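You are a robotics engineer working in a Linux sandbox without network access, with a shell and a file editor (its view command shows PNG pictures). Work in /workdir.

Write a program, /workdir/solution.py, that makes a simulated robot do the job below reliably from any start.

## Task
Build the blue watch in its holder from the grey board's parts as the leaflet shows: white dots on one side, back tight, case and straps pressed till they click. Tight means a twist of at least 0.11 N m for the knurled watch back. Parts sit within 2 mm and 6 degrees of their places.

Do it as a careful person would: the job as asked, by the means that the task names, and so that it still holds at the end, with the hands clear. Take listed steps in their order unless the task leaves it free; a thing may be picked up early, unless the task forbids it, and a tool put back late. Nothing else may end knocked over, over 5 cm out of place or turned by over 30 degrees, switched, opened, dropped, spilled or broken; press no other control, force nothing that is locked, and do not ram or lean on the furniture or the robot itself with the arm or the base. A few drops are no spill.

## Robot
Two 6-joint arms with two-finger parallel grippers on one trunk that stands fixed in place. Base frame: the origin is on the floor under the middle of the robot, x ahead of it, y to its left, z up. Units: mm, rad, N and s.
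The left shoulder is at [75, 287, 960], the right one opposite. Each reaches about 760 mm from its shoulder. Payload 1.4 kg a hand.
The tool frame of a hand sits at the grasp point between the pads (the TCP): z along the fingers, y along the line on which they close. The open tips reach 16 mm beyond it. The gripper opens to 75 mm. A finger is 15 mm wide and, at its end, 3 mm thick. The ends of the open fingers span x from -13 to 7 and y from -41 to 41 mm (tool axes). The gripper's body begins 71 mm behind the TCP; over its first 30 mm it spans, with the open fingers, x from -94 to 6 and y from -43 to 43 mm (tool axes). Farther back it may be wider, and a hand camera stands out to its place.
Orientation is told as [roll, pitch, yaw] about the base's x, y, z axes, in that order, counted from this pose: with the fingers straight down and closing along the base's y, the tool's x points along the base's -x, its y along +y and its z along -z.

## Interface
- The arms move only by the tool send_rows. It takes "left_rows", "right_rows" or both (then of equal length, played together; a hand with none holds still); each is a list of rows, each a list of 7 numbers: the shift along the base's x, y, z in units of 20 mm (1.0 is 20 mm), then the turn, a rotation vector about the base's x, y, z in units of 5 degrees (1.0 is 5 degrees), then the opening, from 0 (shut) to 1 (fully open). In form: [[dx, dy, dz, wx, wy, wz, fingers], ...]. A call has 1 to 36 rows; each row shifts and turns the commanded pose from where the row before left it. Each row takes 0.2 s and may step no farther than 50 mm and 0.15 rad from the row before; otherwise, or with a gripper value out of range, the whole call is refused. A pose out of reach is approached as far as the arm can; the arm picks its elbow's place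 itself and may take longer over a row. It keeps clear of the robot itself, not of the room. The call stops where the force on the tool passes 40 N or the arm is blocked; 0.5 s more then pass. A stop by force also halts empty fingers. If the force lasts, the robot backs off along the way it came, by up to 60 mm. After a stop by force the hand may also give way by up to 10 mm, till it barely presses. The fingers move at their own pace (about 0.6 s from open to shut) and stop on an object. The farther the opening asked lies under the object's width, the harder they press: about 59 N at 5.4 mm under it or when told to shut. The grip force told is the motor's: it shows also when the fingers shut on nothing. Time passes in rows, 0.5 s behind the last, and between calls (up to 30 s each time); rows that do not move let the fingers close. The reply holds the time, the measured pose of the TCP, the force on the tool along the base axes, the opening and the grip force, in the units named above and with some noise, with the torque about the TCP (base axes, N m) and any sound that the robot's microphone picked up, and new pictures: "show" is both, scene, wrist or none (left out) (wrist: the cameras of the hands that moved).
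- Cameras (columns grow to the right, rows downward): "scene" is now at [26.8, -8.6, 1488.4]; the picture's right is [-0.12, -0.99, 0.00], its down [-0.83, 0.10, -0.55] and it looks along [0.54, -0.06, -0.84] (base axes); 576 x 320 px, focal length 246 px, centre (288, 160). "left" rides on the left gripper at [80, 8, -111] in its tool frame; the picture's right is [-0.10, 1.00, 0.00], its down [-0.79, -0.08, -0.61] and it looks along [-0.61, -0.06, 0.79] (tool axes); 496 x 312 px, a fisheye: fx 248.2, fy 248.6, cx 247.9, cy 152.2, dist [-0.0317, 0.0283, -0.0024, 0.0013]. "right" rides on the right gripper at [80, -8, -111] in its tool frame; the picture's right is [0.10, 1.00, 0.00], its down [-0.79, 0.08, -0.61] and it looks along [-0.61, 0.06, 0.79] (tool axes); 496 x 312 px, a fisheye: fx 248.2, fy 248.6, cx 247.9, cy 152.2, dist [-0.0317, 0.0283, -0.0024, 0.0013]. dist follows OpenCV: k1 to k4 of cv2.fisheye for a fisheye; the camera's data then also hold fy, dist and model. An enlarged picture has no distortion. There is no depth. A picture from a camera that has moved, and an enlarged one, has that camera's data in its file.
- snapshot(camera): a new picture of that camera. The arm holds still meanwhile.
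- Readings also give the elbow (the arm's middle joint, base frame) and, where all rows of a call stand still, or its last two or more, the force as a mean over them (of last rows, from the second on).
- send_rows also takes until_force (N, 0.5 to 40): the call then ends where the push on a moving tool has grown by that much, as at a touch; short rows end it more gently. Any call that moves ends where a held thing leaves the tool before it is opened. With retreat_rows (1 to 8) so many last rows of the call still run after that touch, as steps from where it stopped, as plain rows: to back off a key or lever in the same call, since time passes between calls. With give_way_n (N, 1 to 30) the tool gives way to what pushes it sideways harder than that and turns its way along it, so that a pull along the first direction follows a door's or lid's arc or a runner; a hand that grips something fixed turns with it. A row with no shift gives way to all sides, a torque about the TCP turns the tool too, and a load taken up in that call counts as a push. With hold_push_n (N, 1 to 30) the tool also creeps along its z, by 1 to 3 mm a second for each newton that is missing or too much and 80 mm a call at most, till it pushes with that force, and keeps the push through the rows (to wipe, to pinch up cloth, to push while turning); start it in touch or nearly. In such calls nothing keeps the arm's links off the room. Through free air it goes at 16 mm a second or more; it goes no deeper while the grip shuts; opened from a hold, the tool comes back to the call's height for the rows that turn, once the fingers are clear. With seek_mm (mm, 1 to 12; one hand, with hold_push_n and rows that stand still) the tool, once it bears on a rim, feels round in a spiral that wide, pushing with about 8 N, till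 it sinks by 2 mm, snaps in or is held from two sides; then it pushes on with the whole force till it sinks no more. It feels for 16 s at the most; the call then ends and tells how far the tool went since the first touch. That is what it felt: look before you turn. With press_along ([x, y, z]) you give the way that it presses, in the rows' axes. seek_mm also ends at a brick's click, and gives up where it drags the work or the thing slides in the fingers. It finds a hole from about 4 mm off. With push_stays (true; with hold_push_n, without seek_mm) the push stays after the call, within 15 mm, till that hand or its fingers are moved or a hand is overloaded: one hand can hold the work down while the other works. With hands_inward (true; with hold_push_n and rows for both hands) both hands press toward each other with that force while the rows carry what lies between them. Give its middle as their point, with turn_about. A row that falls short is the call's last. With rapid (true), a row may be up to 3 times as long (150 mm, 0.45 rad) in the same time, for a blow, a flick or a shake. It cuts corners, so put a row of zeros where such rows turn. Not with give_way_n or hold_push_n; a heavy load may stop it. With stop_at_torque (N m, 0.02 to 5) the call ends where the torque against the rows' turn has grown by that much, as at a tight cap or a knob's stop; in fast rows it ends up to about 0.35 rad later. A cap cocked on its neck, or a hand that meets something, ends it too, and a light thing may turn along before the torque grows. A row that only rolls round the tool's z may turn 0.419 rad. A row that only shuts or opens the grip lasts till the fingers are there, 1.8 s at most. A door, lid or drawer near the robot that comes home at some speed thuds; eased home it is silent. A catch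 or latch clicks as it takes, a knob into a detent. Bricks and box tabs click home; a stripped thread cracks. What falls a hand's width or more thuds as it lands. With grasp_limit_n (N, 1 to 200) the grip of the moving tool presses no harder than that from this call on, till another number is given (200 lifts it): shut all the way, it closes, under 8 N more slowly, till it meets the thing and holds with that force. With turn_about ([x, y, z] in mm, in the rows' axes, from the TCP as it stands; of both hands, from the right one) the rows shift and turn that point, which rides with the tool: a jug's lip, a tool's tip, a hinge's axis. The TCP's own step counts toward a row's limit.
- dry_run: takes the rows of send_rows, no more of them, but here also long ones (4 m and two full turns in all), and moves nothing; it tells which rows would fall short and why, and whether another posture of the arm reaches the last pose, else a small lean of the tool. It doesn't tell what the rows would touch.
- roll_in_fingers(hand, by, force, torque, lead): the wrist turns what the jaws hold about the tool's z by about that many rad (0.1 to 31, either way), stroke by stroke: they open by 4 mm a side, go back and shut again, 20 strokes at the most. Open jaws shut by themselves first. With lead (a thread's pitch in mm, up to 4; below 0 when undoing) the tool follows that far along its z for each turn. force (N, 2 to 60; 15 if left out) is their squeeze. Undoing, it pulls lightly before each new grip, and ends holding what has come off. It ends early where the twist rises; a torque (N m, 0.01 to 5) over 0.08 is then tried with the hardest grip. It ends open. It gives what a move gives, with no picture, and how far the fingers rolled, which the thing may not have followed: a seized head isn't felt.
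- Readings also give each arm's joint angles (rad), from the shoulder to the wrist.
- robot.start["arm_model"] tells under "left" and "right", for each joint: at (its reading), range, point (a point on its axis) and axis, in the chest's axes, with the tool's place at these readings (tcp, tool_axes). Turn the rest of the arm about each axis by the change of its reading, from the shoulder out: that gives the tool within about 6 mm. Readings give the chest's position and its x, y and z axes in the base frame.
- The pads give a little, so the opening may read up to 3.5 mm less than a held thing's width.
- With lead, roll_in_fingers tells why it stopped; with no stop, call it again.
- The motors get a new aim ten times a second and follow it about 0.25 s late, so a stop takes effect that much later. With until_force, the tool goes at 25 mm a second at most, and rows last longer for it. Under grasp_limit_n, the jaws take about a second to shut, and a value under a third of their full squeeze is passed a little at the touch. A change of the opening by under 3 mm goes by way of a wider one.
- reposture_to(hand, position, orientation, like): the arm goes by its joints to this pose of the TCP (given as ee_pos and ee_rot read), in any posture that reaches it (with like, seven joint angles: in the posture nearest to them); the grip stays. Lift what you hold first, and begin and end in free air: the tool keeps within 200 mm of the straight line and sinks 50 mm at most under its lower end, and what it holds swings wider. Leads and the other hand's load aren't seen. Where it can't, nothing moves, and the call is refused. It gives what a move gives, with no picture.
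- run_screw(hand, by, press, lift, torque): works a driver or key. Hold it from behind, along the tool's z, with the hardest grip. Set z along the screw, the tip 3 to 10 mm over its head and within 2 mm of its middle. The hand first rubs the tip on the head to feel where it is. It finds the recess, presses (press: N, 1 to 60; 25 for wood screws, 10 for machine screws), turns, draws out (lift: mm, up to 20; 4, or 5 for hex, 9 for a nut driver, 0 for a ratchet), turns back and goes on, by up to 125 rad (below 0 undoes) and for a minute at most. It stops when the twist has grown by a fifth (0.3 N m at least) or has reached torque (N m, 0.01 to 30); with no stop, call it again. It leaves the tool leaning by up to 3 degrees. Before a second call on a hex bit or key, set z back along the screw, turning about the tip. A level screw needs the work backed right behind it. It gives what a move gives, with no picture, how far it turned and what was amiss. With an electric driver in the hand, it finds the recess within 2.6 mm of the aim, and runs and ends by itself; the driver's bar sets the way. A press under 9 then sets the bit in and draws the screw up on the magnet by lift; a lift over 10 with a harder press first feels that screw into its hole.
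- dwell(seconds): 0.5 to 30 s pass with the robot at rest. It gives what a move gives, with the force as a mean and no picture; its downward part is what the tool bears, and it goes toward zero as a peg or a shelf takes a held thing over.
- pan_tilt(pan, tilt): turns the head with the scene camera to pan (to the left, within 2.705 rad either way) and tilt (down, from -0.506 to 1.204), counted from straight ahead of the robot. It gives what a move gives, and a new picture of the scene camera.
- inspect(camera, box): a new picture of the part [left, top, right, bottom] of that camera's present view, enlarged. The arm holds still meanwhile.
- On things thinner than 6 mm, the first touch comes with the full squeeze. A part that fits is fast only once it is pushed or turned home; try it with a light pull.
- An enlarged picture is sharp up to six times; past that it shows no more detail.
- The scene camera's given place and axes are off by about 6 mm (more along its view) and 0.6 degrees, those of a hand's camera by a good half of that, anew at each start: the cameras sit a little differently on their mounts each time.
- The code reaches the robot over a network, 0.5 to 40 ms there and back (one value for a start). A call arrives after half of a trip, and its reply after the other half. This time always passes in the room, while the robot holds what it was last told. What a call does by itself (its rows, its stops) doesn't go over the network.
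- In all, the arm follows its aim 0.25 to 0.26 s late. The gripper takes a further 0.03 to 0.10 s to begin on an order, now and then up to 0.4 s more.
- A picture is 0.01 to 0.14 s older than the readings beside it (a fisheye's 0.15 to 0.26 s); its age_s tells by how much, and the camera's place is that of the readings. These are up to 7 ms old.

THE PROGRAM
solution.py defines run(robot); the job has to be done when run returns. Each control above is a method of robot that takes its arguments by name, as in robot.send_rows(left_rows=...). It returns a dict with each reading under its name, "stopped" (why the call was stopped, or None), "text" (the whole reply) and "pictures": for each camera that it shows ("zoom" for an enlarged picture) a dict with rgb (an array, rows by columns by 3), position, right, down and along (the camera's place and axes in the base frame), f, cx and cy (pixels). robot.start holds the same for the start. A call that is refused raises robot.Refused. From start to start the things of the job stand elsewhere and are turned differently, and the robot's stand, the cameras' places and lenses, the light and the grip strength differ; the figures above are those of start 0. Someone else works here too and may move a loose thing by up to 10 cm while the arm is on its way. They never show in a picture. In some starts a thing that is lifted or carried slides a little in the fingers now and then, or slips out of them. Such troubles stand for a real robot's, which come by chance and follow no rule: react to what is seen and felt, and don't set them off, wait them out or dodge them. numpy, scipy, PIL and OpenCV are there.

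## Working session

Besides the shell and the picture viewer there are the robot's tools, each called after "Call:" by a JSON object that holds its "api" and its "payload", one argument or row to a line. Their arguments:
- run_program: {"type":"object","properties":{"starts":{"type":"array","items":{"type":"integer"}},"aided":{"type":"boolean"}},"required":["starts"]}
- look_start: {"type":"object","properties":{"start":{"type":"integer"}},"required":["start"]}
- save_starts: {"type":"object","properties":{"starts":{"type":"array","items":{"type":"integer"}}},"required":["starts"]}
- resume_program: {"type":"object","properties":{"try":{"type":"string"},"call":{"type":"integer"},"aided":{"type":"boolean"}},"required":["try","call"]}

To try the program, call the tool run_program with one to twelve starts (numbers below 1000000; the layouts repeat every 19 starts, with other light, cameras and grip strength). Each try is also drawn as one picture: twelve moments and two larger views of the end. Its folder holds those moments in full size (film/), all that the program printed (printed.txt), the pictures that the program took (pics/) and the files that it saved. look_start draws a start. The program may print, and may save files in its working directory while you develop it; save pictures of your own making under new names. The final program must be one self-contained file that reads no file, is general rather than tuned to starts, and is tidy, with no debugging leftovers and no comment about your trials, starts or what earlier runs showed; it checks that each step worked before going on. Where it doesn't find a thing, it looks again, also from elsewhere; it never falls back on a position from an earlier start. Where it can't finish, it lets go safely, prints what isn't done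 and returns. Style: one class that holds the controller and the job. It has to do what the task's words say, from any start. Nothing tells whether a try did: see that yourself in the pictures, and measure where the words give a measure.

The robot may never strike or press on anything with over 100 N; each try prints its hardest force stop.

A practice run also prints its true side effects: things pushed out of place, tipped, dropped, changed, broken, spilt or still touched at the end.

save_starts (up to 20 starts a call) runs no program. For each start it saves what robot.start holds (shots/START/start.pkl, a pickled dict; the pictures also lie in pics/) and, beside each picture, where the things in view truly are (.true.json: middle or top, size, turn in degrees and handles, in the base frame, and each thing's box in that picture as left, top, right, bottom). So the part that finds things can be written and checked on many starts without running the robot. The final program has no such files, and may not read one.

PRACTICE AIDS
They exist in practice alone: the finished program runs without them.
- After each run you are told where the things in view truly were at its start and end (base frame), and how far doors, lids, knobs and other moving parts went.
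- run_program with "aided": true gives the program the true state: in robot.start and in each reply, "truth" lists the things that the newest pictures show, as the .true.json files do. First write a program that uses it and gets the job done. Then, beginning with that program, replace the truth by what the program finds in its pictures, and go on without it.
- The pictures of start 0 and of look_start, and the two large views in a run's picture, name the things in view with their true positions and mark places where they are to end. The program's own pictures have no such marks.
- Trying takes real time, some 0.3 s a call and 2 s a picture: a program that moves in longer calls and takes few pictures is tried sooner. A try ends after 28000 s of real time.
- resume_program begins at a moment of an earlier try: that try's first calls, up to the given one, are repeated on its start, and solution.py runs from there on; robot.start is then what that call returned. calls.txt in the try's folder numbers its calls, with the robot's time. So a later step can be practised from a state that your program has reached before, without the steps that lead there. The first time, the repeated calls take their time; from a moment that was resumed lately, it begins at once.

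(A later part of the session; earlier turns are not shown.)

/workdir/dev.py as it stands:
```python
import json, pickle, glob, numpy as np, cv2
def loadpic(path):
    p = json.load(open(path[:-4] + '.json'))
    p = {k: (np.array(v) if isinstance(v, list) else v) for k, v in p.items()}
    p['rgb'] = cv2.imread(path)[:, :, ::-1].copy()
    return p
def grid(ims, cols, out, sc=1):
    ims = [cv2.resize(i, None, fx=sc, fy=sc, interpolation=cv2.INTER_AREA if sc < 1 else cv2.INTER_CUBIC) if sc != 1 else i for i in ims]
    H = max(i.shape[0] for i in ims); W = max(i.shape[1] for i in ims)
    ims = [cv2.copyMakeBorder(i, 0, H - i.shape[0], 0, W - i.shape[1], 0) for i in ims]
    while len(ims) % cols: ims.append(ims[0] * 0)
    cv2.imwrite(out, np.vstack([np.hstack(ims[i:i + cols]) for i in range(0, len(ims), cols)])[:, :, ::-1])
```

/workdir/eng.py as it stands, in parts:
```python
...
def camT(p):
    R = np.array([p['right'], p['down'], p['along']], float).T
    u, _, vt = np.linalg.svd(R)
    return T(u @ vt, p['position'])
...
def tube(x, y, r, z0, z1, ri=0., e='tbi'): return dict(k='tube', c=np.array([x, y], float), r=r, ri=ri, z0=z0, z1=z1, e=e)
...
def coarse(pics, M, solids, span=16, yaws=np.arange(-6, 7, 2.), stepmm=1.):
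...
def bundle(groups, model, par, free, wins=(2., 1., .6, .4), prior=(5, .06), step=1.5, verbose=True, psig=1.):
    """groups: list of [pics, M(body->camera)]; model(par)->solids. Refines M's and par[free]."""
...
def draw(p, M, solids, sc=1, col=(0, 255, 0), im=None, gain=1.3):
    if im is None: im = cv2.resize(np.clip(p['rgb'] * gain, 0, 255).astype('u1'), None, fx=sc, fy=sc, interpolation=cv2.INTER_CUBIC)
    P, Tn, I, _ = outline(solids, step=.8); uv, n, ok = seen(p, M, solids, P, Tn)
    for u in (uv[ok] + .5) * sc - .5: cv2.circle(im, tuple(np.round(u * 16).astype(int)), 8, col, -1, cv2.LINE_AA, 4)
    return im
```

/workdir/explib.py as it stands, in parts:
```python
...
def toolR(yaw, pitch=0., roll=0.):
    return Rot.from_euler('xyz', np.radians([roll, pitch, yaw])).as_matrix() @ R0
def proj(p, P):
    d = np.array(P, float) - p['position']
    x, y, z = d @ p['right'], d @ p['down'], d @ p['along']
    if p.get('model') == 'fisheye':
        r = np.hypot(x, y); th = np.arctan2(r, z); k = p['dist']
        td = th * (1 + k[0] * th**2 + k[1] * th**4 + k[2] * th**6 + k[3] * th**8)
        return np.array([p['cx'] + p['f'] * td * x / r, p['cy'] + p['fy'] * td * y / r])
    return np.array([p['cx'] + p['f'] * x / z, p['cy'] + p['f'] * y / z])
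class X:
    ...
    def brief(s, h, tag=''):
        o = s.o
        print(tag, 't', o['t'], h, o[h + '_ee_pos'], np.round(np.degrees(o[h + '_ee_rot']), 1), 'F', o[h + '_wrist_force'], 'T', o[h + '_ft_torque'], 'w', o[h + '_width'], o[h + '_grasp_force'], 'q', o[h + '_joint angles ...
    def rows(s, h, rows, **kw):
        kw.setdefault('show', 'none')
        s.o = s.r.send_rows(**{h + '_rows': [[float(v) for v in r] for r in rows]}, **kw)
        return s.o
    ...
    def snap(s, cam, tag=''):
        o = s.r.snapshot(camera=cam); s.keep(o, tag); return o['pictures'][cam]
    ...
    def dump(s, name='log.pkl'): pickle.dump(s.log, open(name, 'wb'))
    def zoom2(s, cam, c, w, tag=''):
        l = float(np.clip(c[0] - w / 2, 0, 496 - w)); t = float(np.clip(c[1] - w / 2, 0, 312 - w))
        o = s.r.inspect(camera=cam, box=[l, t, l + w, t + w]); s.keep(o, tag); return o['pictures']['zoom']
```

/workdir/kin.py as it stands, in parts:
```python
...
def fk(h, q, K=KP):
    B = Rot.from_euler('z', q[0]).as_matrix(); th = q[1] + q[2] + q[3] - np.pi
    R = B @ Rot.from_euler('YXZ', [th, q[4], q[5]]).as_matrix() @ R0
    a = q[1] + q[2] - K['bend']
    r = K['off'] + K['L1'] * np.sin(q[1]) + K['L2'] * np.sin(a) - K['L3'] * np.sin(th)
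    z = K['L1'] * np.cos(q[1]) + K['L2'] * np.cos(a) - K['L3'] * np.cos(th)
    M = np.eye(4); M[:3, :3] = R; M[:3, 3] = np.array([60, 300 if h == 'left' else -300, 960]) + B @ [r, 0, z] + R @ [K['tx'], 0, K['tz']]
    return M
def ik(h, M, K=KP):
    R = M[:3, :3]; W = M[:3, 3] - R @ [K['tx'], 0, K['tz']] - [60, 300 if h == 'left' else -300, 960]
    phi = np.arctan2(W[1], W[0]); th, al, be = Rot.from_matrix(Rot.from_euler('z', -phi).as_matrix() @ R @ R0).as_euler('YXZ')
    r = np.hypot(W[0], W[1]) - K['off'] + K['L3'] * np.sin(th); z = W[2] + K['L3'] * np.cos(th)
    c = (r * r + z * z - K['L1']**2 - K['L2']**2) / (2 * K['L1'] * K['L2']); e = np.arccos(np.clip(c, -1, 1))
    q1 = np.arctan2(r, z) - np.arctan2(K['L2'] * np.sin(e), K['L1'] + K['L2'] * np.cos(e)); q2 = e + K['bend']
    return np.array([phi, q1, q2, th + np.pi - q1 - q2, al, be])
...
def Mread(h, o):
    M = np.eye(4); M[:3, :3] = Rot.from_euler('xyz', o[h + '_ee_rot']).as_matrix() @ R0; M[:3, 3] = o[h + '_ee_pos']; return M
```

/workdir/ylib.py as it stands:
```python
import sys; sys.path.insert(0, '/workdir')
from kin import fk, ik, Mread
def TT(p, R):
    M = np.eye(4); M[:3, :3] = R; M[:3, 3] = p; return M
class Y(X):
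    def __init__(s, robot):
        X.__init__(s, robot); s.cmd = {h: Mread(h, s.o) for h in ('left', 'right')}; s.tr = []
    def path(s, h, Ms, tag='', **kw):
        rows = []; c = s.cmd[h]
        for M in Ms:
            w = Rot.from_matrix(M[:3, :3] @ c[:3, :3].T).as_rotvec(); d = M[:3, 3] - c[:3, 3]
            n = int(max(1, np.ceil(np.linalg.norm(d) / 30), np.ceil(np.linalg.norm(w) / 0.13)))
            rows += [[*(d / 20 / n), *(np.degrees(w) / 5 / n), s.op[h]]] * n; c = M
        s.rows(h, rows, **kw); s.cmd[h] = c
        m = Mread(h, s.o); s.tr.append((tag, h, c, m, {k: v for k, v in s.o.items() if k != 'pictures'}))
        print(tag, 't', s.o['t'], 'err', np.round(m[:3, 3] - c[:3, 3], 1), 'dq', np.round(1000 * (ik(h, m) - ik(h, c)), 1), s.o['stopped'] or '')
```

```bash
cd /workdir
cat > e6.py <<'EOF'
def run(robot):
    x = Y(robot); h = 'left'
    np.set_printoptions(suppress=True, linewidth=220)
    H = np.array([410, 160, 795.])
    x.op[h] = .6
    M = TT(H + [0, 0, 60], toolR(-90, -8)); q = ik(h, M)
    import io, contextlib
    def mv(qs):
        with contextlib.redirect_stdout(io.StringIO()): x.path(h, [fk(h, v) for v in qs])
        return 1000 * (ik(h, Mread(h, x.o)) - q)
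    mv([q] * 3)
    I = np.eye(6)
    for j in (1, 2, 3):
        mv([q - .02 * I[j]] * 2)
        r = np.array([mv([q + (a - .02) * I[j]]) for a in np.arange(1, 27) * .002])
        print('ramp', j, np.round(r[:, j]).astype(int))
        for k in (1, 2, 3):
            if k != j: print('   other', k, np.round(r[:, k]).astype(int))
        mv([q] * 2)
    for j in (1, 2, 3):
        for sg in (1, -1):
            out = []
            for a in (.006, .008, .010, .012, .014, .016, .018, .020, .024):
                q0 = q + ik(h, Mread(h, x.o)) * I[j] - q * I[j]
                b = mv([q0])[j]
                out.append(mv([q0 + sg * a * I[j], q0])[j] - b)
            print('pulse', j, sg, np.round(out, 1))
        mv([q] * 2)
EOF
cat explib.py ylib.py e6.py > solution.py; head -1 runs/007_start2/printed.txt
```

```text
[-0.42975454  0.51964491  1.71883136  0.84462716 -0.1268578  -1.13732584] [ 0.01002925  0.00266099 -0.05663849  0.07567379 -0.02097421  0.01108687]
```

Call:
{"api": "run_program", "payload": {
  "starts": [2]
}}

```text
start 2: the program ran to its end; ended at 162 s after 196 calls; force stops 0; side effects: none; picture: runs/008_start2/film.png
truly, at the start (base frame, mm): orange bezel middle [510.0, -40.0, 797.0], turned -90.0 degrees; round display board middle [510.0, -210.0, 798.0], turned -90.0 degrees; yellow retaining ring middle [443.0, -40.0, 797.0], turned -90.0 degrees; blue watch case middle [477.0, -375.0, 786.0], turned -160.0 degrees; knurled watch back middle [443.0, -115.0, 798.0], turned -90.0 degrees; buckle strap middle [443.0, -199.0, 797.0], turned -90.0 degrees; holed strap middle [393.0, -152.0, 797.0], turned 90.0 degrees; watch holder middle [410.0, 160.0, 793.0], turned -90.0 degrees; watch kit board middle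 [455.0, -125.0, 787.0], turned -90.0 degrees; watch leaflet middle [596.0, 244.0, 913.0], turned -87.0 degrees
truly, at the end (base frame, mm): orange bezel middle [510.0, -40.0, 797.0], turned -90.0 degrees; round display board middle [510.0, -210.0, 798.0], turned -90.0 degrees; yellow retaining ring middle [443.0, -40.0, 797.0], turned -90.0 degrees; blue watch case middle [477.0, -375.0, 786.0], turned -160.0 degrees; knurled watch back middle [443.0, -115.0, 798.0], turned -90.0 degrees; buckle strap middle [443.0, -199.0, 797.0], turned -90.0 degrees; holed strap middle [393.0, -152.0, 797.0], turned 90.0 degrees; watch holder middle [410.0, 160.0, 793.0], turned -90.0 degrees; watch leaflet middle [596.0, 244.0, 913.0], turned -87.0 degrees; watch kit board middle [455.0, -125.0, 787.0], turned -90.0 degrees; antistatic brush middle [669.0, -75.0, 786.0], turned 0.0 degrees; circuit board middle [640.0, -150.0, 790.0], turned -90.0 degrees; open watch head middle [640.0, -150.0, 789.0], turned -90.0 degrees; circuit board middle [827.0, 185.0, 795.0], turned -90.0 degrees; watch case middle [829.0, 180.0, 786.0], turned -10.0 degrees; bottom gift box lid middle [831.0, 61.0, 834.0], turned to -0.0 degrees (shut 0.0, open 150.0)
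truly, parts that move: bottom gift box lid turns from 0 (shut) to 150 (open) degrees: -0 at the start, -0 to -0 on the way, -0 at the end
ramp 1 [-12 -13 -12 -12 -13 -13 -13 -13 -12 -13 -12 -12 -11  -3  -3  -4  -2   8   8   9   8   9  12  16  16  18]
   other 2 [-5 -1 -1 -1  0  5  6  5  6  6  6  6  7  5  5  7  8  5  6  3  6  5 11  9  9  9]
   other 3 [ 4  0  2  2 -1 -6  0  0 -3 -3 -3 -3 -5  1  1 -1 -5  2  1  2 -4 -2  0  0  0 -2]
ramp 2 [ -9  -9 -10  -9  -9  -5   7   6   6   7   4   3   6   8  12  13  12  14  22  31  31  31  30  30  32  33]
   other 1 [6 6 7 7 7 7 5 4 5 4 6 6 5 5 5 5 6 5 5 5 5 5 5 5 4 4]
   other 3 [ -5  -4  -3  -1  -1  -5 -10  -8  -8 -10   1   2   0  -1  -5   0   1  -1  -7 -10  -9  -9  -1  -1  -1  -2]
ramp 3 [-21 -21 -21 -20 -20 -15 -14 -14 -14  -5  -5  -5  -5   2   2   2  12  13  14  13  16  16  17  18  19  17]
   other 1 [4 4 4 4 3 3 3 3 4 3 4 3 4 4 4 4 4 4 4 4 4 5 4 4 4 3]
   other 2 [7 7 7 7 7 9 8 7 7 7 6 7 6 7 6 6 2 2 1 2 2 2 1 2 2 4]
pulse 1 1 [-2.1  0.7  0.9 -1.4  2.  -1.2 -0.7  0.1  7.4]
pulse 1 -1 [ 0.9 -0.3 -0.9  1.7  0.1 -0.5 -0.5 -4.9 -2. ]
pulse 2 1 [ 0.9  1.3 -0.8  4.5  1.7  5.1  5.4  9.   8. ]
pulse 2 -1 [-0.6 -2.8  3.1 -0.9  0.2 -6.3 -3.8  1.6  3.5]
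pulse 3 1 [ 0.7  6.3 -2.4  0.1  0.6  1.8 -1.3 -4.1 -0.7]
pulse 3 -1 [ -0.8  -7.9  -7.6 -10.1  -4.1  -5.1  -1.6  -2.3  -6.6]
```

```bash
cd /workdir; cat > e7.py <<'EOF'
def run(robot):
    x = Y(robot); h = 'left'
    np.set_printoptions(suppress=True, linewidth=220)
    x.op[h] = .4
    import io, contextlib
    def mv(Ms, **kw):
        with contextlib.redirect_stdout(io.StringIO()): x.path(h, Ms, **kw)
        return np.round(Mread(h, x.o)[:3, 3] - Ms[-1][:3, 3], 1)
    for k, P in enumerate([[410, 160, 850], [400, 170, 840], [380, 100, 860]]):
        M = TT(P, toolR(-90, -8))
        print('still', *[mv([M] * 4) for _ in range(14)])
    for k, P in enumerate([[410, 160, 850], [400, 170, 840]]):
        M = TT(P, toolR(-90, -8)); out = [mv([M])]
        for _ in range(10):
            x.o = robot.dwell(seconds=2); out.append(np.round(Mread(h, x.o)[:3, 3] - P, 1))
        print('dwell', *out)
    M = TT([335, 160, 815], toolR(-90, 0)); mv([M] * 3); x.brief(h)
    o = x.rows(h, [[0, 0, -.1, 0, 0, 0, .4]] * 15, until_force=3); print(o['text'].split('right_ee')[0])
    for k in range(2): x.rows(h, [[0, 0, 0, 0, 0, 0, .4]] * 3); x.brief(h, 'still')
    for k in range(5): x.rows(h, [[0, 0, -.15, 0, 0, 0, .4], [0] * 6 + [.4], [0] * 6 + [.4]]); x.brief(h, 'push')
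    x.rows(h, [[0, 0, .35, 0, 0, 0, .4]] * 3 + [[0] * 6 + [.4]] * 2); x.brief(h, 'up')
    o = x.rows(h, [[0, 0, 0, 0, 0, 0, .4]] * 10, hold_push_n=5); print(o['text'].split('right_ee')[0])
    for k in range(2): x.rows(h, [[0, 0, 0, 0, 0, 0, .4]] * 3); x.brief(h, 'still')
    o = x.rows(h, [[0, 0, 0, 0, 0, 0, .4]] * 10, hold_push_n=20); x.brief(h, 'p20')
    for k in range(2): x.rows(h, [[0, 0, 0, 0, 0, 0, .4]] * 3); x.brief(h, 'still')
    x.rows(h, [[0, 0, .5, 0, 0, 0, .4]] * 2 + [[0] * 6 + [.4]] * 2); x.brief(h, 'up 20')
    o = x.rows(h, [[0, 0, 0, 0, 0, 0, .4]] * 10, hold_push_n=8, seek_mm=2); print(o['text'].split('right_ee')[0])
    x.rows(h, [[0, 0, .5, 0, 0, 0, .4]] * 2 + [[0] * 6 + [.4]] * 2); x.brief(h, 'up 20')
    print(o.keys())
EOF
cat explib.py ylib.py e7.py > solution.py
```

```text
(no output)
```

Call:
{"api": "run_program", "payload": {
  "starts": [2]
}}

```text
start 2: the program ran to its end; ended at 155 s after 83 calls; force stops 0; side effects: none; picture: runs/009_start2/film.png
truly, at the start (base frame, mm): orange bezel middle [510.0, -40.0, 797.0], turned -90.0 degrees; round display board middle [510.0, -210.0, 798.0], turned -90.0 degrees; yellow retaining ring middle [443.0, -40.0, 797.0], turned -90.0 degrees; blue watch case middle [477.0, -375.0, 786.0], turned -160.0 degrees; knurled watch back middle [443.0, -115.0, 798.0], turned -90.0 degrees; buckle strap middle [443.0, -199.0, 797.0], turned -90.0 degrees; holed strap middle [393.0, -152.0, 797.0], turned 90.0 degrees; watch holder middle [410.0, 160.0, 793.0], turned -90.0 degrees; watch kit board middle [455.0, -125.0, 787.0], turned -90.0 degrees; watch leaflet middle [596.0, 244.0, 913.0], turned -87.0 degrees
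truly, at the end (base frame, mm): orange bezel middle [510.0, -40.0, 797.0], turned -90.0 degrees; round display board middle [510.0, -210.0, 798.0], turned -90.0 degrees; yellow retaining ring middle [443.0, -40.0, 797.0], turned -90.0 degrees; blue watch case middle [477.0, -375.0, 786.0], turned -160.0 degrees; knurled watch back middle [443.0, -115.0, 798.0], turned -90.0 degrees; buckle strap middle [443.0, -199.0, 797.0], turned -90.0 degrees; holed strap middle [393.0, -152.0, 797.0], turned 90.0 degrees; watch holder middle [410.0, 160.0, 793.0], turned -90.0 degrees; watch leaflet middle [596.0, 244.0, 913.0], turned -87.0 degrees; watch kit board middle [455.0, -125.0, 787.0], turned -90.0 degrees; antistatic brush middle [669.0, -75.0, 786.0], turned 0.0 degrees; circuit board middle [640.0, -150.0, 790.0], turned -90.0 degrees; open watch head middle [640.0, -150.0, 789.0], turned -90.0 degrees
truly, parts that move: bottom gift box lid turns from 0 (shut) to 150 (open) degrees: -0 at the start, -0 to -0 on the way, -0 at the end
4, -0.979] 
up t 126.1 left [331.9, 162.9, 797.7] [ -0.5   0.6 -89.8] F [0.4, 0.0, 0.3] T [-0.01, -0.01, 0.0] w 29.6 0.0 q [0.588, 0.45, 0.0, 2.047, 0.656, 1.574, -0.979] 
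t: 128.7
left_ee_pos: [336.4, 159.6, 795.7]
left_ee_rot: [0.01, -0.004, -1.567]
left_wrist_force: [-1.2, 0.9, 7.6]
left_mean force: [-0.28, 0.12, 3.81]
left_ft_torque: [-0.07, 0.11, -0.03]
left_width: 29.7
left_grasp_force: 0.2
left_joint angles: [0.59, 0.454, 0.0, 2.049, 0.627, 1.574, -0.979]
left_elbow: [173.9, 223.6, 1199.8]

still t 129.8 left [336.4, 159.6, 795.7] [  0.6  -0.2 -89.8] F [-1.2, 0.5, 6.1] T [-0.1, 0.1, 0.01] w 29.7 0.5 q [0.59, 0.454, 0.0, 2.049, 0.627, 1.574, -0.979] 
still t 131.0 left [336.4, 159.6, 795.7] [  0.6  -0.2 -89.8] F [-0.9, -0.4, 6.9] T [-0.08, 0.15, -0.01] w 29.7 0.2 q [0.59, 0.454, 0.0, 2.049, 0.627, 1.574, -0.979] 
p20 t 133.5 left [336.5, 160.2, 794.1] [  0.7   0.1 -89.7] F [-2.4, -0.3, 19.8] T [-0.14, 0.38, 0.01] w 30.0 1.1 q [0.59, 0.459, 0.0, 2.051, 0.623, 1.58, -0.976] 
still t 134.6 left [336.5, 160.2, 794.1] [  0.7   0.1 -89.7] F [-3.2, 0.7, 19.2] T [-0.11, 0.38, 0.03] w 30.0 1.0 q [0.59, 0.459, 0.0, 2.051, 0.623, 1.58, -0.976] 
still t 135.8 left [336.5, 160.2, 794.1] [  0.7   0.1 -89.7] F [-3.0, -0.1, 19.4] T [-0.13, 0.37, 0.01] w 30.0 0.8 q [0.592, 0.459, 0.0, 2.051, 0.623, 1.58, -0.976] 
up 20 t 137.1 left [336.4, 159.8, 795.7] [  0.7   0.1 -89.8] F [-0.4, -0.2, 7.1] T [-0.04, 0.17, 0.0] w 29.6 0.4 q [0.592, 0.456, 0.0, 2.049, 0.628, 1.58, -0.976] 
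t: 153.9
left_ee_pos: [336.1, 158.9, 795.7]
left_ee_rot: [0.019, 0.007, -1.583]
left_wrist_force: [-0.6, -0.7, 8.3]
left_mean force: [-0.65, -0.51, 9.01]
left_ft_torque: [-0.04, 0.16, -0.01]
left_width: 29.6
left_grasp_force: 0.0
left_joint angles: [0.599, 0.454, 0.0, 2.053, 0.623, 1.587, -0.984]
left_elbow: [171.2, 223.1, 1196.5]

up 20 t 155.2 left [330.1, 162.5, 799.3] [ -0.5   0.9 -90.2] F [0.2, -1.0, 0.1] T [0.06, -0.03, -0.02] w 29.6 0.1 q [0.597, 0.445, 0.0, 2.051, 0.661, 1.58, -0.977] 
dict_keys(['stopped', 'text', 't', 'left_ee_pos', 'left_ee_rot', 'left_wrist_force', 'left_mean force', 'left_ft_torque', 'left_width', 'left_grasp_force', 'left_joint angles', 'left_elbow', 'right_ee_pos', 'right_ee_rot', 'right_wrist_force', 'right_mean force', 'right_ft_torque', 'right_width', 'right_grasp_force', 'right_joint angles', 'right_elbow', "left joints allow a turn about the tool's z of", 'the left tool went since the first touch', 'chest position', 'chest axes', 'head pan, tilt', 'pictures'])
```

```bash
cd /workdir; grep -v -e elbow -e 'joint angles' -e grasp_force -e _width runs/009_start2/printed.txt | sed 's/ q \[[^]]*\]//' | head -32
```

```text
still [2.1 1.3 6.6] [2.1 1.3 6.5] [2.  1.4 6.4] [2.  1.4 6.3] [1.9 1.5 6.2] [1.9 1.5 6.2] [1.9 1.6 6.1] [1.5 1.5 6. ] [1.5 1.6 6. ] [1.5 1.6 5.9] [1.4 1.7 5.8] [1.4 1.7 5.8] [1.3 1.8 5.7] [1.3 1.8 5.6]
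still [-1.6  1.5 -4.3] [-1.6  1.5 -4.2] [-1.6  1.5 -4.2] [-1.6  1.6 -4.2] [-1.6  1.6 -4.1] [-1.6  1.7 -4.1] [-1.6  1.7 -4.1] [-1.6  1.7 -4. ] [-1.6  1.7 -4. ] [-1.6  1.8 -4. ] [-1.6  1.8 -3.9] [-1.6  1.8 -3.9] [-1.6  1.8 -3.9] [-1.5  1.9 -3.8]
still [1.1 2.2 2.1] [1.1 2.2 2.1] [1.1 2.2 2.1] [1.1 2.1 2.1] [1.2 2.1 2.1] [1.2 2.1 2.1] [1.2 2.  2.1] [1.2 2.  2.1] [1.3 2.  2.1] [1.3 2.  2.1] [1.3 1.9 2.1] [1.3 1.9 2.1] [1.3 1.9 2.1] [1.3 1.9 2.1]
dwell [1.9 0.9 6. ] [1.9 1.1 5.8] [1.8 1.2 5.7] [1.8 1.3 5.6] [1.7 1.3 5.5] [1.5 1.3 5.6] [1.5 1.3 5.5] [1.4 1.4 5.4] [1.4 1.4 5.3] [1.3 1.5 5.2] [1.3 1.5 5.1]
dwell [-1.7  0.9 -3.8] [-1.8  1.1 -3.8] [-1.8  1.1 -3.7] [-1.8  1.2 -3.6] [-1.8  1.3 -3.6] [-1.8  1.3 -3.5] [-1.8  1.4 -3.4] [-1.7  1.4 -3.4] [-1.8  1.2 -3.4] [-1.8  1.2 -3.3] [-1.8  1.2 -3.3]
 t 113.3 left [334.3, 161.6, 812.2] [ -0.6   0.1 -90. ] F [1.5, 0.5, -0.2] T [0.01, 0.03, 0.01] w 29.3 0.1 
t: 116.6
left_ee_pos: [337.0, 159.4, 796.4]
left_ee_rot: [0.007, -0.01, -1.569]
left_wrist_force: [1.0, -0.9, 1.2]
left_ft_torque: [0.02, 0.02, 0.02]

still t 117.7 left [335.3, 159.8, 796.5] [  0.2  -0.3 -89.9] F [0.8, 0.4, 0.4] T [0.0, 0.03, -0.02] w 29.3 0.0 
still t 118.9 left [335.3, 159.8, 796.5] [  0.2  -0.3 -89.9] F [0.3, -1.0, 0.1] T [0.02, 0.01, 0.0] w 29.3 0.0 
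push t 120.0 left [335.7, 159.6, 796.1] [  0.3  -0.4 -89.9] F [-0.1, -0.4, 2.7] T [-0.02, 0.02, 0.0] w 29.3 0.1 
push t 121.2 left [335.9, 159.5, 796.1] [  0.3  -0.4 -89.9] F [-0.6, -0.1, 4.1] T [-0.03, -0.07, -0.02] w 29.3 0.0 
push t 122.3 left [335.9, 159.4, 795.9] [  0.4  -0.3 -89.9] F [-0.8, 0.0, 5.4] T [-0.03, -0.02, 0.01] w 29.3 0.1 
push t 123.5 left [336.1, 159.6, 795.6] [  0.4  -0.3 -89.9] F [-1.4, 0.6, 7.9] T [-0.09, -0.06, -0.01] w 29.8 0.1 
push t 124.6 left [336.2, 160.0, 795.5] [  0.5  -0.1 -89.8] F [-1.4, -0.5, 10.6] T [-0.08, -0.02, 0.04] w 29.8 0.2 
up t 126.1 left [331.9, 162.9, 797.7] [ -0.5   0.6 -89.8] F [0.4, 0.0, 0.3] T [-0.01, -0.01, 0.0] w 29.6 0.0 
t: 128.7
left_ee_pos: [336.4, 159.6, 795.7]
left_ee_rot: [0.01, -0.004, -1.567]
left_wrist_force: [-1.2, 0.9, 7.6]
left_mean force: [-0.28, 0.12, 3.81]
left_ft_torque: [-0.07, 0.11, -0.03]

still t 129.8 left [336.4, 159.6, 795.7] [  0.6  -0.2 -89.8] F [-1.2, 0.5, 6.1] T [-0.1, 0.1, 0.01] w 29.7 0.5 
still t 131.0 left [336.4, 159.6, 795.7] [  0.6  -0.2 -89.8] F [-0.9, -0.4, 6.9] T [-0.08, 0.15, -0.01] w 29.7 0.2 
p20 t 133.5 left [336.5, 160.2, 794.1] [  0.7   0.1 -89.7] F [-2.4, -0.3, 19.8] T [-0.14, 0.38, 0.01] w 30.0 1.1 
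still t 134.6 left [336.5, 160.2, 794.1] [  0.7   0.1 -89.7] F [-3.2, 0.7, 19.2] T [-0.11, 0.38, 0.03] w 30.0 1.0 
still t 135.8 left [336.5, 160.2, 794.1] [  0.7   0.1 -89.7] F [-3.0, -0.1, 19.4] T [-0.13, 0.37, 0.01] w 30.0 0.8 
```

```bash
cd /workdir
cat > e8.py <<'EOF'
def run(robot):
    x = Y(robot); h = 'left'
    np.set_printoptions(suppress=True, linewidth=220)
    H = np.array([410, 160, 795.])
    x.op[h] = .6
    M = TT(H + [0, 0, 60], toolR(-90, -8)); q = ik(h, M)
    import io, contextlib
    def mv(qs):
        with contextlib.redirect_stdout(io.StringIO()): x.path(h, [fk(h, v) for v in qs])
        return 1000 * (ik(h, Mread(h, x.o)) - qs[-1])
    mv([q] * 3)
    S = np.array([1, -1, -1, 1, -1, 1.])
    for name, amp, prof in [('1row40', .04, [1, 1, 1, 0, 0]), ('1row25', .025, [1, 1, 1, 0, 0]), ('3row40', .04, [1, 1, 1, .67, .33, 0, 0]), ('6row40', .04, [1, 1, 1, .83, .67, .5, .33, .17, 0, 0])]:
        r = []
        for k in range(12):
            t = q + k * .0015 * np.array([1, 1, -1, 1, 1, 1])
            r.append(mv([t + amp * a * S * [.5, 1, 1, 1, 1, 1] for a in prof]))
        r = np.array(r); print(name, 'sd', r[1:].std(0).round(1), 'mean', r[1:].mean(0).round(1))
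        for j in (1, 2, 3): print('  ', j, r[:, j].round().astype(int))
    mv([q] * 3)
    r = []
    for k in range(10):
        r.append(mv([q + .04 * a * S * [.5, 1, 1, 1, 1, 1] for a in [1, 1, 1, 0, 0]]))
    r = np.array(r); print('same', 'sd', r[1:].std(0).round(1), 'mean', r[1:].mean(0).round(1))
EOF
cat explib.py ylib.py e8.py > solution.py
```

```text
(no output)
```

Call:
{"api": "run_program", "payload": {
  "starts": [2]
}}

```text
start 2: the program ran to its end; ended at 111 s after 60 calls; force stops 0; side effects: none; picture: runs/010_start2/film.png
truly, at the start (base frame, mm): orange bezel middle [510.0, -40.0, 797.0], turned -90.0 degrees; round display board middle [510.0, -210.0, 798.0], turned -90.0 degrees; yellow retaining ring middle [443.0, -40.0, 797.0], turned -90.0 degrees; blue watch case middle [477.0, -375.0, 786.0], turned -160.0 degrees; knurled watch back middle [443.0, -115.0, 798.0], turned -90.0 degrees; buckle strap middle [443.0, -199.0, 797.0], turned -90.0 degrees; holed strap middle [393.0, -152.0, 797.0], turned 90.0 degrees; watch holder middle [410.0, 160.0, 793.0], turned -90.0 degrees; watch kit board middle [455.0, -125.0, 787.0], turned -90.0 degrees; watch leaflet middle [596.0, 244.0, 913.0], turned -87.0 degrees
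truly, at the end (base frame, mm): orange bezel middle [510.0, -40.0, 797.0], turned -90.0 degrees; round display board middle [510.0, -210.0, 798.0], turned -90.0 degrees; yellow retaining ring middle [443.0, -40.0, 797.0], turned -90.0 degrees; blue watch case middle [477.0, -375.0, 786.0], turned -160.0 degrees; knurled watch back middle [443.0, -115.0, 798.0], turned -90.0 degrees; buckle strap middle [443.0, -199.0, 797.0], turned -90.0 degrees; holed strap middle [393.0, -152.0, 797.0], turned 90.0 degrees; watch holder middle [410.0, 160.0, 793.0], turned -90.0 degrees; watch leaflet middle [596.0, 244.0, 913.0], turned -87.0 degrees; watch kit board middle [455.0, -125.0, 787.0], turned -90.0 degrees; antistatic brush middle [669.0, -75.0, 786.0], turned 0.0 degrees; circuit board middle [640.0, -150.0, 790.0], turned -90.0 degrees; open watch head middle [640.0, -150.0, 789.0], turned -90.0 degrees; circuit board middle [827.0, 185.0, 795.0], turned -90.0 degrees; watch case middle [829.0, 180.0, 786.0], turned -10.0 degrees; bottom gift box lid middle [831.0, 61.0, 834.0], turned to -0.0 degrees (shut 0.0, open 150.0)
truly, parts that move: bottom gift box lid turns from 0 (shut) to 150 (open) degrees: -0 at the start, -0 to -0 on the way, -0 at the end
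1row40 sd [0.7 3.5 3.2 4.5 1.7 2.1] mean [  5.2 -15.   -4.2   1.1  -4.    5.3]
   1 [-11 -10 -18 -10 -14 -11 -16 -19 -19 -12 -20 -15]
   2 [-16  -7   4  -3  -2  -6  -2  -5  -4  -5  -9  -7]
   3 [11  5 -5 -3 -4 -2 -4  4  5  4  6  8]
1row25 sd [2.1 2.7 5.4 4.2 2.3 3.5] mean [  4.  -11.9  -2.5   1.5  -4.4   4.7]
   1 [-11 -12 -14 -15 -12  -9 -11 -10 -13 -14 -16  -6]
   2 [  1   0   3   6 -11 -11  -4  -1  -5   1   2  -8]
   3 [ 4 -1 -3 -4  9  6  0 -1  6  1 -2  6]
3row40 sd [1.7 3.7 3.  2.4 1.3 3.4] mean [  7.9 -10.9  -3.    0.8  -4.8   3.7]
   1 [-10  -8 -13 -17 -10 -12  -3 -11 -14 -16  -8  -8]
   2 [-3 -8 -2  0 -4 -6 -4 -2  0  2 -1 -7]
   3 [ 1  2  0  0  5  2  0  1  1 -4 -2  3]
6row40 sd [1.3 2.4 3.3 2.6 1.8 2. ] mean [ 8.  -6.5 -9.9  4.3 -3.6  4. ]
   1 [ -5  -7  -7  -3  -5  -3  -5  -5 -11  -9 -10  -7]
   2 [-10  -7  -8 -15 -16  -8 -10 -13  -4 -10  -9 -10]
   3 [ 2  2  0  7 10  4  4  5  2  6  6  2]
same sd [2.1 2.8 5.4 2.7 1.7 2.9] mean [ 13.2  -7.6 -15.    6.5  -4.7  -1.7]
```

```bash
cd /workdir
cat > e9.py <<'EOF'
def run(robot):
    x = Y(robot); h = 'right'
    np.set_printoptions(suppress=True, linewidth=220)
    x.path('left', [TT([250, 400, 1000], toolR(0))])
    PP = dict(bezel=[510, -40, 797], disp=[510, -210, 798], ring=[443, -40, 797], back=[443, -115, 798], buckle=[443, -185, 797], buckle2=[443, -225, 797], holed=[393, -120, 797], holed2=[393, -180, 797], case=[477, -375, 786])
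    V = [([470, -60, 850], 20, -10, 'bezel ring back'), ([460, -100, 835], 70, -22, 'bezel ring'), ([420, -50, 840], 0, -30, 'bezel ring'),
         ([490, -210, 835], 0, -5, 'disp buckle buckle2'), ([490, -230, 830], 70, -25, 'disp'), ([480, -200, 835], -10, -35, 'disp'), ([490, -190, 835], -70, -20, 'disp'),
         ([420, -130, 835], 0, 0, 'back holed'), ([410, -130, 835], 10, -33, 'back holed'), ([410, -190, 835], 0, -5, 'buckle buckle2 holed2'), ([410, -170, 835], -70, -25, 'buckle buckle2 holed2'), ([410, -170, 835], 80, -25, 'back holed buckle'),
         ([470, -375, 825], 0, 0, 'case'), ([470, -370, 825], -70, -20, 'case'), ([477, -385, 825], 80, -20, 'case'), ([440, -385, 822], 20, -35, 'case'), ([460, -350, 822], -45, -35, 'case')]
    for k, (P, yaw, tilt, names) in enumerate(V):
        M = TT(P, toolR(yaw, tilt)); U = M.copy(); U[2, 3] += 10
        x.path(h, [U] + [M] * 4)
        p = x.snap(h, f'{k} all'); x.log[-1]['M'] = Mread(h, x.o)
        for n in names.split():
            d = np.linalg.norm(p['position'] - PP[n])
            x.zoom2(h, proj(p, PP[n]), max(83, 248 * (95 if n == 'case' else 75) / d), f'{k} {n}')
    x.dump()
EOF
cat explib.py ylib.py e9.py > solution.py
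```

```text
(no output)
```

Call:
{"api": "run_program", "payload": {
  "starts": [2]
}}

```text
start 2: the program ran to its end; ended at 64 s after 66 calls; force stops 0; side effects: none; picture: runs/011_start2/film.png
truly, at the start (base frame, mm): orange bezel middle [510.0, -40.0, 797.0], turned -90.0 degrees; round display board middle [510.0, -210.0, 798.0], turned -90.0 degrees; yellow retaining ring middle [443.0, -40.0, 797.0], turned -90.0 degrees; blue watch case middle [477.0, -375.0, 786.0], turned -160.0 degrees; knurled watch back middle [443.0, -115.0, 798.0], turned -90.0 degrees; buckle strap middle [443.0, -199.0, 797.0], turned -90.0 degrees; holed strap middle [393.0, -152.0, 797.0], turned 90.0 degrees; watch holder middle [410.0, 160.0, 793.0], turned -90.0 degrees; watch kit board middle [455.0, -125.0, 787.0], turned -90.0 degrees; watch leaflet middle [596.0, 244.0, 913.0], turned -87.0 degrees
truly, at the end (base frame, mm): orange bezel middle [510.0, -40.0, 797.0], turned -90.0 degrees; round display board middle [510.0, -210.0, 798.0], turned -90.0 degrees; yellow retaining ring middle [443.0, -40.0, 797.0], turned -90.0 degrees; blue watch case middle [477.0, -375.0, 786.0], turned -160.0 degrees; knurled watch back middle [443.0, -115.0, 798.0], turned -90.0 degrees; buckle strap middle [443.0, -199.0, 797.0], turned -90.0 degrees; holed strap middle [393.0, -152.0, 797.0], turned 90.0 degrees; smudged case back middle [630.0, -318.0, 785.0], turned -90.0 degrees; case back middle [630.0, -270.0, 785.0], turned -90.0 degrees; watch kit board middle [455.0, -125.0, 787.0], turned -90.0 degrees; circuit board middle [635.0, -205.0, 790.0], turned -55.0 degrees; open watch head middle [635.0, -205.0, 789.0], turned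 -90.0 degrees; soldering mat middle [685.0, -225.0, 782.0], turned -90.0 degrees; circuit board middle [640.0, -150.0, 790.0], turned -90.0 degrees; open watch head middle [640.0, -150.0, 789.0], turned -90.0 degrees; soldering iron middle [775.0, -415.0, 822.0], turned 0.0 degrees
 t 3.0 err [0.9 0.7 0.7] dq [-4.6  1.  -3.7 -0.8  8.3  2.6] 
 t 7.7 err [ 0.2 -1.5  6.8] dq [ -4.1 -16.4   2.8   6.3   4.7   5.2] 
 t 10.7 err [-1.1  0.5 -4. ] dq [ 4.6 11.3 -3.7  1.3 -8.3 -8.2] 
 t 14.1 err [0.9 0.5 4.2] dq [-1.6 -8.6 -3.7  5.2  3.7  1.9] 
 t 16.8 err [2.4 0.5 4.6] dq [  3.5  -4.8 -11.2   6.5 -12.3 -12.3] 
 t 20.4 err [1.  1.5 1.4] dq [  5.    4.1 -13.6  10.7  -5.5  -7.5] 
 t 24.0 err [ 2.6 -0.3  5.8] dq [ -5.7  -8.  -13.5  15.    9.7   5.1] 
 t 27.2 err [2.  0.7 5.8] dq [  3.4 -10.1  -5.7   2.9  -8.1   5.7] 
 t 30.7 err [ 3.3 -1.1  4.1] dq [ -4.7  -3.8 -12.    7.6  -3.5  -4.3] 
 t 33.1 err [1.2 0.8 1.5] dq [-1.9  1.2 -9.7  9.5  3.8 -5.7] 
 t 35.4 err [-0.2 -0.1  3. ] dq [ 3.4 -7.9 -1.   6.3 -8.2 -1.4] 
 t 38.9 err [2.4 0.9 4. ] dq [-4.8 -8.9 -5.  -1.2  9.1 10.3] 
 t 44.6 err [1.9 0.7 5.5] dq [  3.1 -10.5  -8.9   8.9  -6.9  -7.9] 
 t 48.6 err [0.8 1.8 6.3] dq [  1.8 -14.1  -2.    8.4   8.4   5.2] 
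 t 52.0 err [ 1.4 -0.7  2.2] dq [ -4.2   2.5 -14.2  12.3   7.8   3.5] 
 t 57.6 err [0.  1.7 5.1] dq [  5.8 -14.2   2.5   4.2  -4.6  -7.3] 
 t 60.9 err [2.5 0.9 5.3] dq [ 3.1 -9.6 -9.6 12.5  3.5  4. ] 
 t 64.1 err [1.8 0.  6.1] dq [ -3.3 -13.3  -8.8  14.4   8.8   2. ]
```

```bash
cd /workdir; cat > cal_parts.py <<'EOF'
from dev import *; from eng import *; import eng, sys
eng.OFF = .5
np.set_printoptions(suppress=True, linewidth=200)
L = pickle.load(open('runs/011_start2/log.pkl', 'rb'))
def mk(f):
    def m(q):
        return f(**q)
    return m
P = {}
P['bezel'] = ([510, -40, 794], 0, dict(r=21.2, h=6., ri=19., f=2.5, g=15.5),
  mk(lambda r, h, ri, f, g: [tube(0, 0, r, 0, h, ri, 'tbi'), tube(0, 0, ri, 0, f, g, 'ti')]))
P['ring'] = ([443, -40, 794], 0, dict(r=17.5, h=5., ri=15.8),
  mk(lambda r, h, ri: [tube(0, 0, r, 0, h, ri, 'tbij')]))
P['back'] = ([443, -115, 794], 0, dict(r=20.7, h=7., r1=20., r2=13., k=6.5),
  mk(lambda r, h, r1, r2, k: [tube(0, 0, r, 0, k, 0, 'b'), tube(0, 0, r1, k, h, r2, 'ti')]))
P['disp'] = ([510, -210, 794], 0, dict(r=17.5, z0=2.5, z1=3.6, x0=-3., x1=11., y0=-13., y1=14., h=8., mx=-8.5, my=-2., mr=4., mh=7.),
  mk(lambda r, z0, z1, x0, x1, y0, y1, h, mx, my, mr, mh: [tube(0, 0, r, z0, z1, 0, 'tb'), box(x0, x1, y0, y1, z1, h, 't'), tube(mx, my, mr, z1, mh, 0, 't')]))
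def strap(w, t, e0, e1, ew, eh, sx, sy, L, z0, dy=None, dr=None, b0=None, bw=None, bh=None):
    S = [box(-w, w, -L, e0, z0, t, 'tvb'), box(-ew, ew, e0, e1, 0, eh, 'tvb'), dict(box(-sx, sx, -sy, sy, eh - .01, eh, 't'), ghost=1)]
    if dy: S += [tube(0, dy, dr, t, t + .05, 0, 't'), box(-bw, bw, b0, -L, 0, bh, 'tvb')]
    return S
P['holed'] = ([393, -152 + 53 - 6.3, 794], 0, dict(w=9.5, t=3.5, e0=-6., e1=6.3, ew=10., eh=4.3, sx=5., sy=2.2, L=99.5, z0=0.), mk(strap))
P['buckle'] = ([443, -199 + 40.5 - 6.3, 794], 0, dict(w=9.5, t=3.5, e0=-6., e1=6.3, ew=10., eh=4.3, sx=5., sy=2.2, L=61.5, z0=0., dy=-10., dr=2., b0=-74.5, bw=11., bh=4.), mk(strap))
def case(r, h, ri, f, g, r0, h0, aw, a1, az0, az, lw, l1, lz0, lz, ty, tx, tw, tz, dy, dr):
    S = [tube(0, 0, r, h0, h, ri, 'tbi'), tube(0, 0, r0, 0, h0, g, 'b'), tube(0, 0, ri, 0, f, g, 'ti'), tube(0, -dy, dr, az, az + .05, 0, 't')]
    for s in (-1, 1):
        Y = lambda a, b: sorted([s * a, s * b])
        S += [box(-aw, aw, *Y(ri + .3, a1), az0, az), box(-lw, lw, *Y(a1, l1), lz0, lz), box(-tx, tx, *Y(ty - tw, ty + tw), lz, tz, 't')]
    return S
P['case'] = ([477, -375, 780], -70, dict(r=20., h=12., ri=18., f=2., g=15., r0=19., h0=3., aw=10., a1=24., az0=4., az=9., lw=8.5, l1=35.5, lz0=4., lz=6., ty=30.5, tx=4.7, tw=1.8, tz=10., dy=21.8, dr=1.9), mk(case))
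BP = dict(h=6., rx=55., ry=5., rr=12.5, rh=14., l0=-93., l1=-84., l2=28., l3=123.)
BM = mk(lambda h, rx, ry, rr, rh, l0, l1, l2, l3: [box(-95, 95, -125, 125, 0, h, 't'), tube(rx, ry, rr, h, rh, 0, 'tb'), box(l0, l1, l2, l3, h, h + .05, 't')])
def fingers(p):
    m = np.zeros(p['rgb'].shape[:2], 'u1')
    if p.get('model'): cv2.fillPoly(m, [np.array([[85, 235], [180, 118], [195, 122], [190, 265], [305, 270], [308, 130], [322, 130], [405, 235], [496, 312], [0, 312]])], 1)
    return m
if __name__ == '__main__':
    WB = T(p=[455, -125, 780]); G = []; E = {}
    for e in L:
        k, n = e['tag'].split()
        if n == 'all' and int(k) < 12:
            e['pic']['mask'] = fingers(e['pic'])
            g = [[e['pic']], coarse([e['pic']], inv(camT(e['pic'])) @ WB, BM(BP), span=24, stepmm=1.5)]; G.append(g); E[k] = g
    bundle(G, BM, BP, [], wins=(8, 6, 4, 3, 2)); bundle(G, BM, BP, [k for k in BP if k != 'h'], wins=(4, 3, 2, 2, 1), psig=3)
    for k, g in E.items():
        C = camT(g[0][0]); Ct = WB @ inv(g[1]); print(k, (Ct - C)[:3, 3].round(1), np.degrees(Rot.from_matrix(Ct[:3, :3] @ C[:3, :3].T).as_rotvec()).round(2))
    grid([draw(g[0][0], g[1], BM(BP)) for g in G[::2]], 3, 'tmp/m.png')
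    pickle.dump((BP, {k: WB @ inv(g[1]) for k, g in E.items()}), open('tmp/board.pkl', 'wb'))
EOF
time python3 cal_parts.py
```

```text
mad [0.05, 0.37, 0.15, 0.07, 0.12, 0.13, 0.43, 0.21, 0.29, 0.22, 0.18, 0.21]
rx=55.67(0.14) ry=0.10(0.14) rr=12.57(0.06) rh=13.10(0.13) l0=-94.63(0.10) l1=-83.72(0.08) l2=24.92(0.28) l3=124.83(0.22)
mad [0.07, 0.17, 0.14, 0.07, 0.11, 0.11, 0.07, 0.1, 0.38, 0.16, 0.06, 0.23]
0 [-5.2 -2.  -8.7] [ 2.   -3.28  1.93]
1 [ 0.9  2.2 -4.6] [ 2.07 -4.09  2.29]
2 [-5.8  0.5 -3.6] [ 1.47 -2.39  2.04]
3 [-7.4 -4.4 -8.6] [ 1.23 -3.83  2.08]
4 [ 2.3  0.9 -3. ] [ 1.01 -5.02  2.04]
5 [ 9.7 12.7 15.8] [-1.5   2.63 -1.68]
6 [-10.6   3.4   0.4] [ 1.8  -2.4   1.79]
7 [-8.4 -3.2 -8.5] [ 1.99 -3.42  1.85]
8 [ 3.  -8.  -9.9] [ 1.26 -2.35  1.27]
9 [-8.  -2.5 -8. ] [ 1.45 -3.67  2.31]
10 [-9.4  3.8  0.3] [ 2.22 -1.96  1.38]
11 [ -6.7   0.6 -26. ] [ 6.07 -5.19  0.4 ]
real	0m15.055s
user	0m17.148s
sys	0m0.957s
```

View /workdir/tmp/m.png

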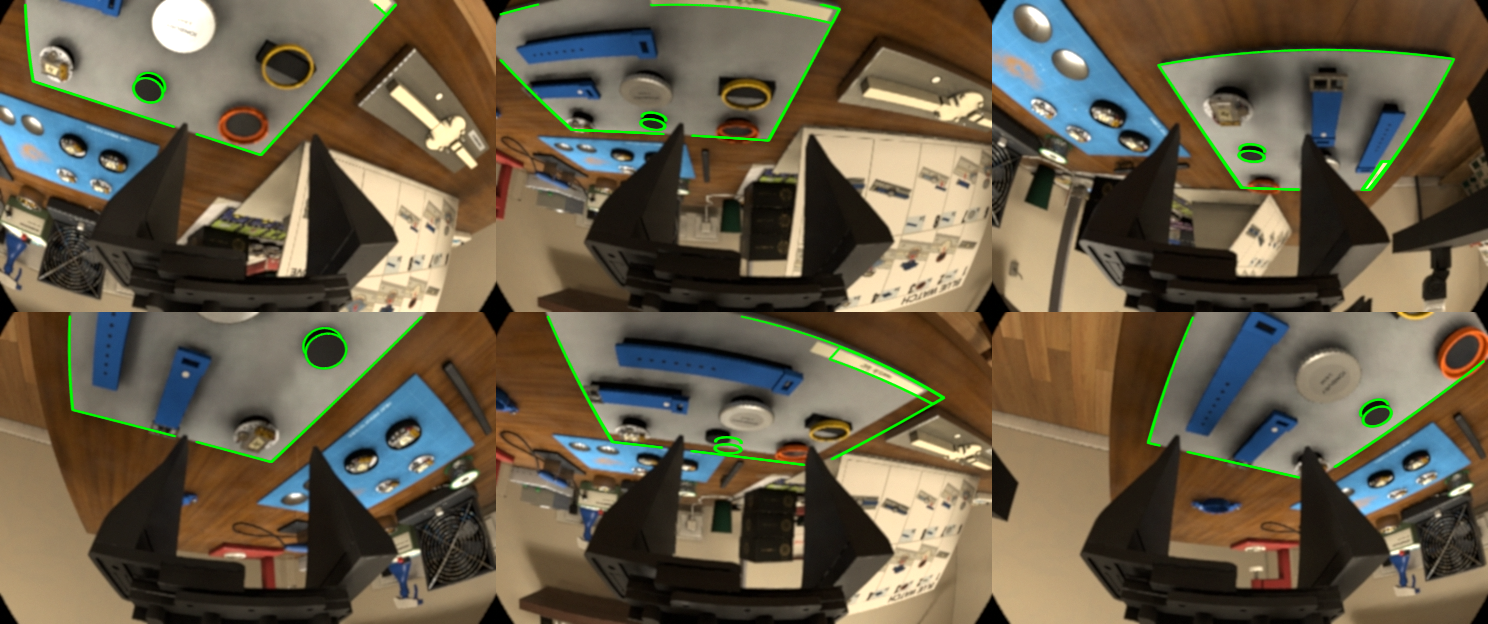

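```bash
cd /workdir; cat > cal_p2.py <<'EOF'
from cal_parts import *
BP, CT = pickle.load(open('tmp/board.pkl', 'rb'))
for k in ('5', '8', '11'): CT.pop(k)
FIX = dict(bezel=['r'], ring=['r'], back=['r1'], disp=['r', 'z1'], holed=['L', 'z0'], buckle=['b0', 'z0'], case=['l1', 'h'])
dR = Rot.from_rotvec(np.radians([1.6, -3.3, 2])).as_matrix()
res = {}; ims = []
for n in sys.argv[1:]:
    c, yaw, par, model = P[n]; W = TZ(c, yaw); G = []; ks = []
    for k in range(17):
        pics = [e['pic'] for e in L if e['tag'] in (f'{k} {n}', f'{k} {n}2')]
        if not pics: continue
        C = camT(pics[0]); C = CT.get(str(k), T(dR @ C[:3, :3], C[:3, 3] + [-6, -1, -6]))
        G.append([pics, coarse(pics, inv(C) @ W, model(par), span=14, yaws=[0], stepmm=.5)]); ks.append(k)
    bundle(G, model, par, [], wins=(2, 1.5, 1), prior=(3, .01), step=.7, verbose=False)
    bundle(G, model, par, [k for k in par if k not in FIX[n]], wins=(1.2, 1, .8, .6, .4, .3), prior=(3, .02), step=.7)
    for k, g in zip(ks, G):
        if str(k) in CT: M = CT[str(k)] @ g[1]; print('  ', k, M[:3, 3].round(1), np.degrees(Rot.from_matrix(M[:3, :3]).as_rotvec()).round(1))
    ims += [draw(p, g[1], model(par)) for g in G for p in g[0]][:4]
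grid(ims, 4, 'tmp/m.png', .9)
EOF
python3 cal_p2.py bezel ring back disp
```

```text
h=4.78(0.04) ri=19.78(0.02) f=0.48(0.04) g=15.57(0.02)
mad [0.14, 0.18, 0.29]
   0 [511.1 -39.2 794. ] [-0.  -0.1 -0. ]
   1 [510.9 -38.6 794.2] [0.1 0.2 0. ]
   2 [511.7 -39.2 794. ] [-0.1 -0.   0. ]
h=4.34(0.03) ri=15.83(0.01)
mad [0.13, 0.18, 0.14]
   0 [442.4 -40.1 795.8] [-0.1 -0.1 -0. ]
   1 [442.8 -41.2 795.7] [0.2 0.2 0. ]
   2 [441.5 -39.6 795.3] [-0.1  0.1 -0. ]
r=20.92(0.18) h=7.00(1.00) r2=13.00(1.00) k=6.50(1.00)
mad [1.23, 0.81, 0.5, 0.67]
   0 [ 444.3 -115.1  792.2] [-0.  -0.2  0. ]
   7 [ 444.  -114.9  795.8] [-2.4 -1.8 -0. ]
z0=3.60(0.02) x0=-2.18(0.07) x1=11.25(0.07) y0=-12.81(0.05) y1=14.20(0.05) h=7.79(0.05) mx=-8.61(0.08) my=-2.03(0.07) mr=4.23(0.04) mh=6.72(0.08)
mad [0.06, 0.14, 0.12, 0.14]
   3 [ 510.2 -210.3  794.2] [ 0.1 -0.2 -1. ]
   4 [ 510.3 -209.9  794.2] [ 0.3  0.1 -1. ]
   6 [ 509.9 -209.5  794.7] [-0.3 -0.1 -5.3]
```

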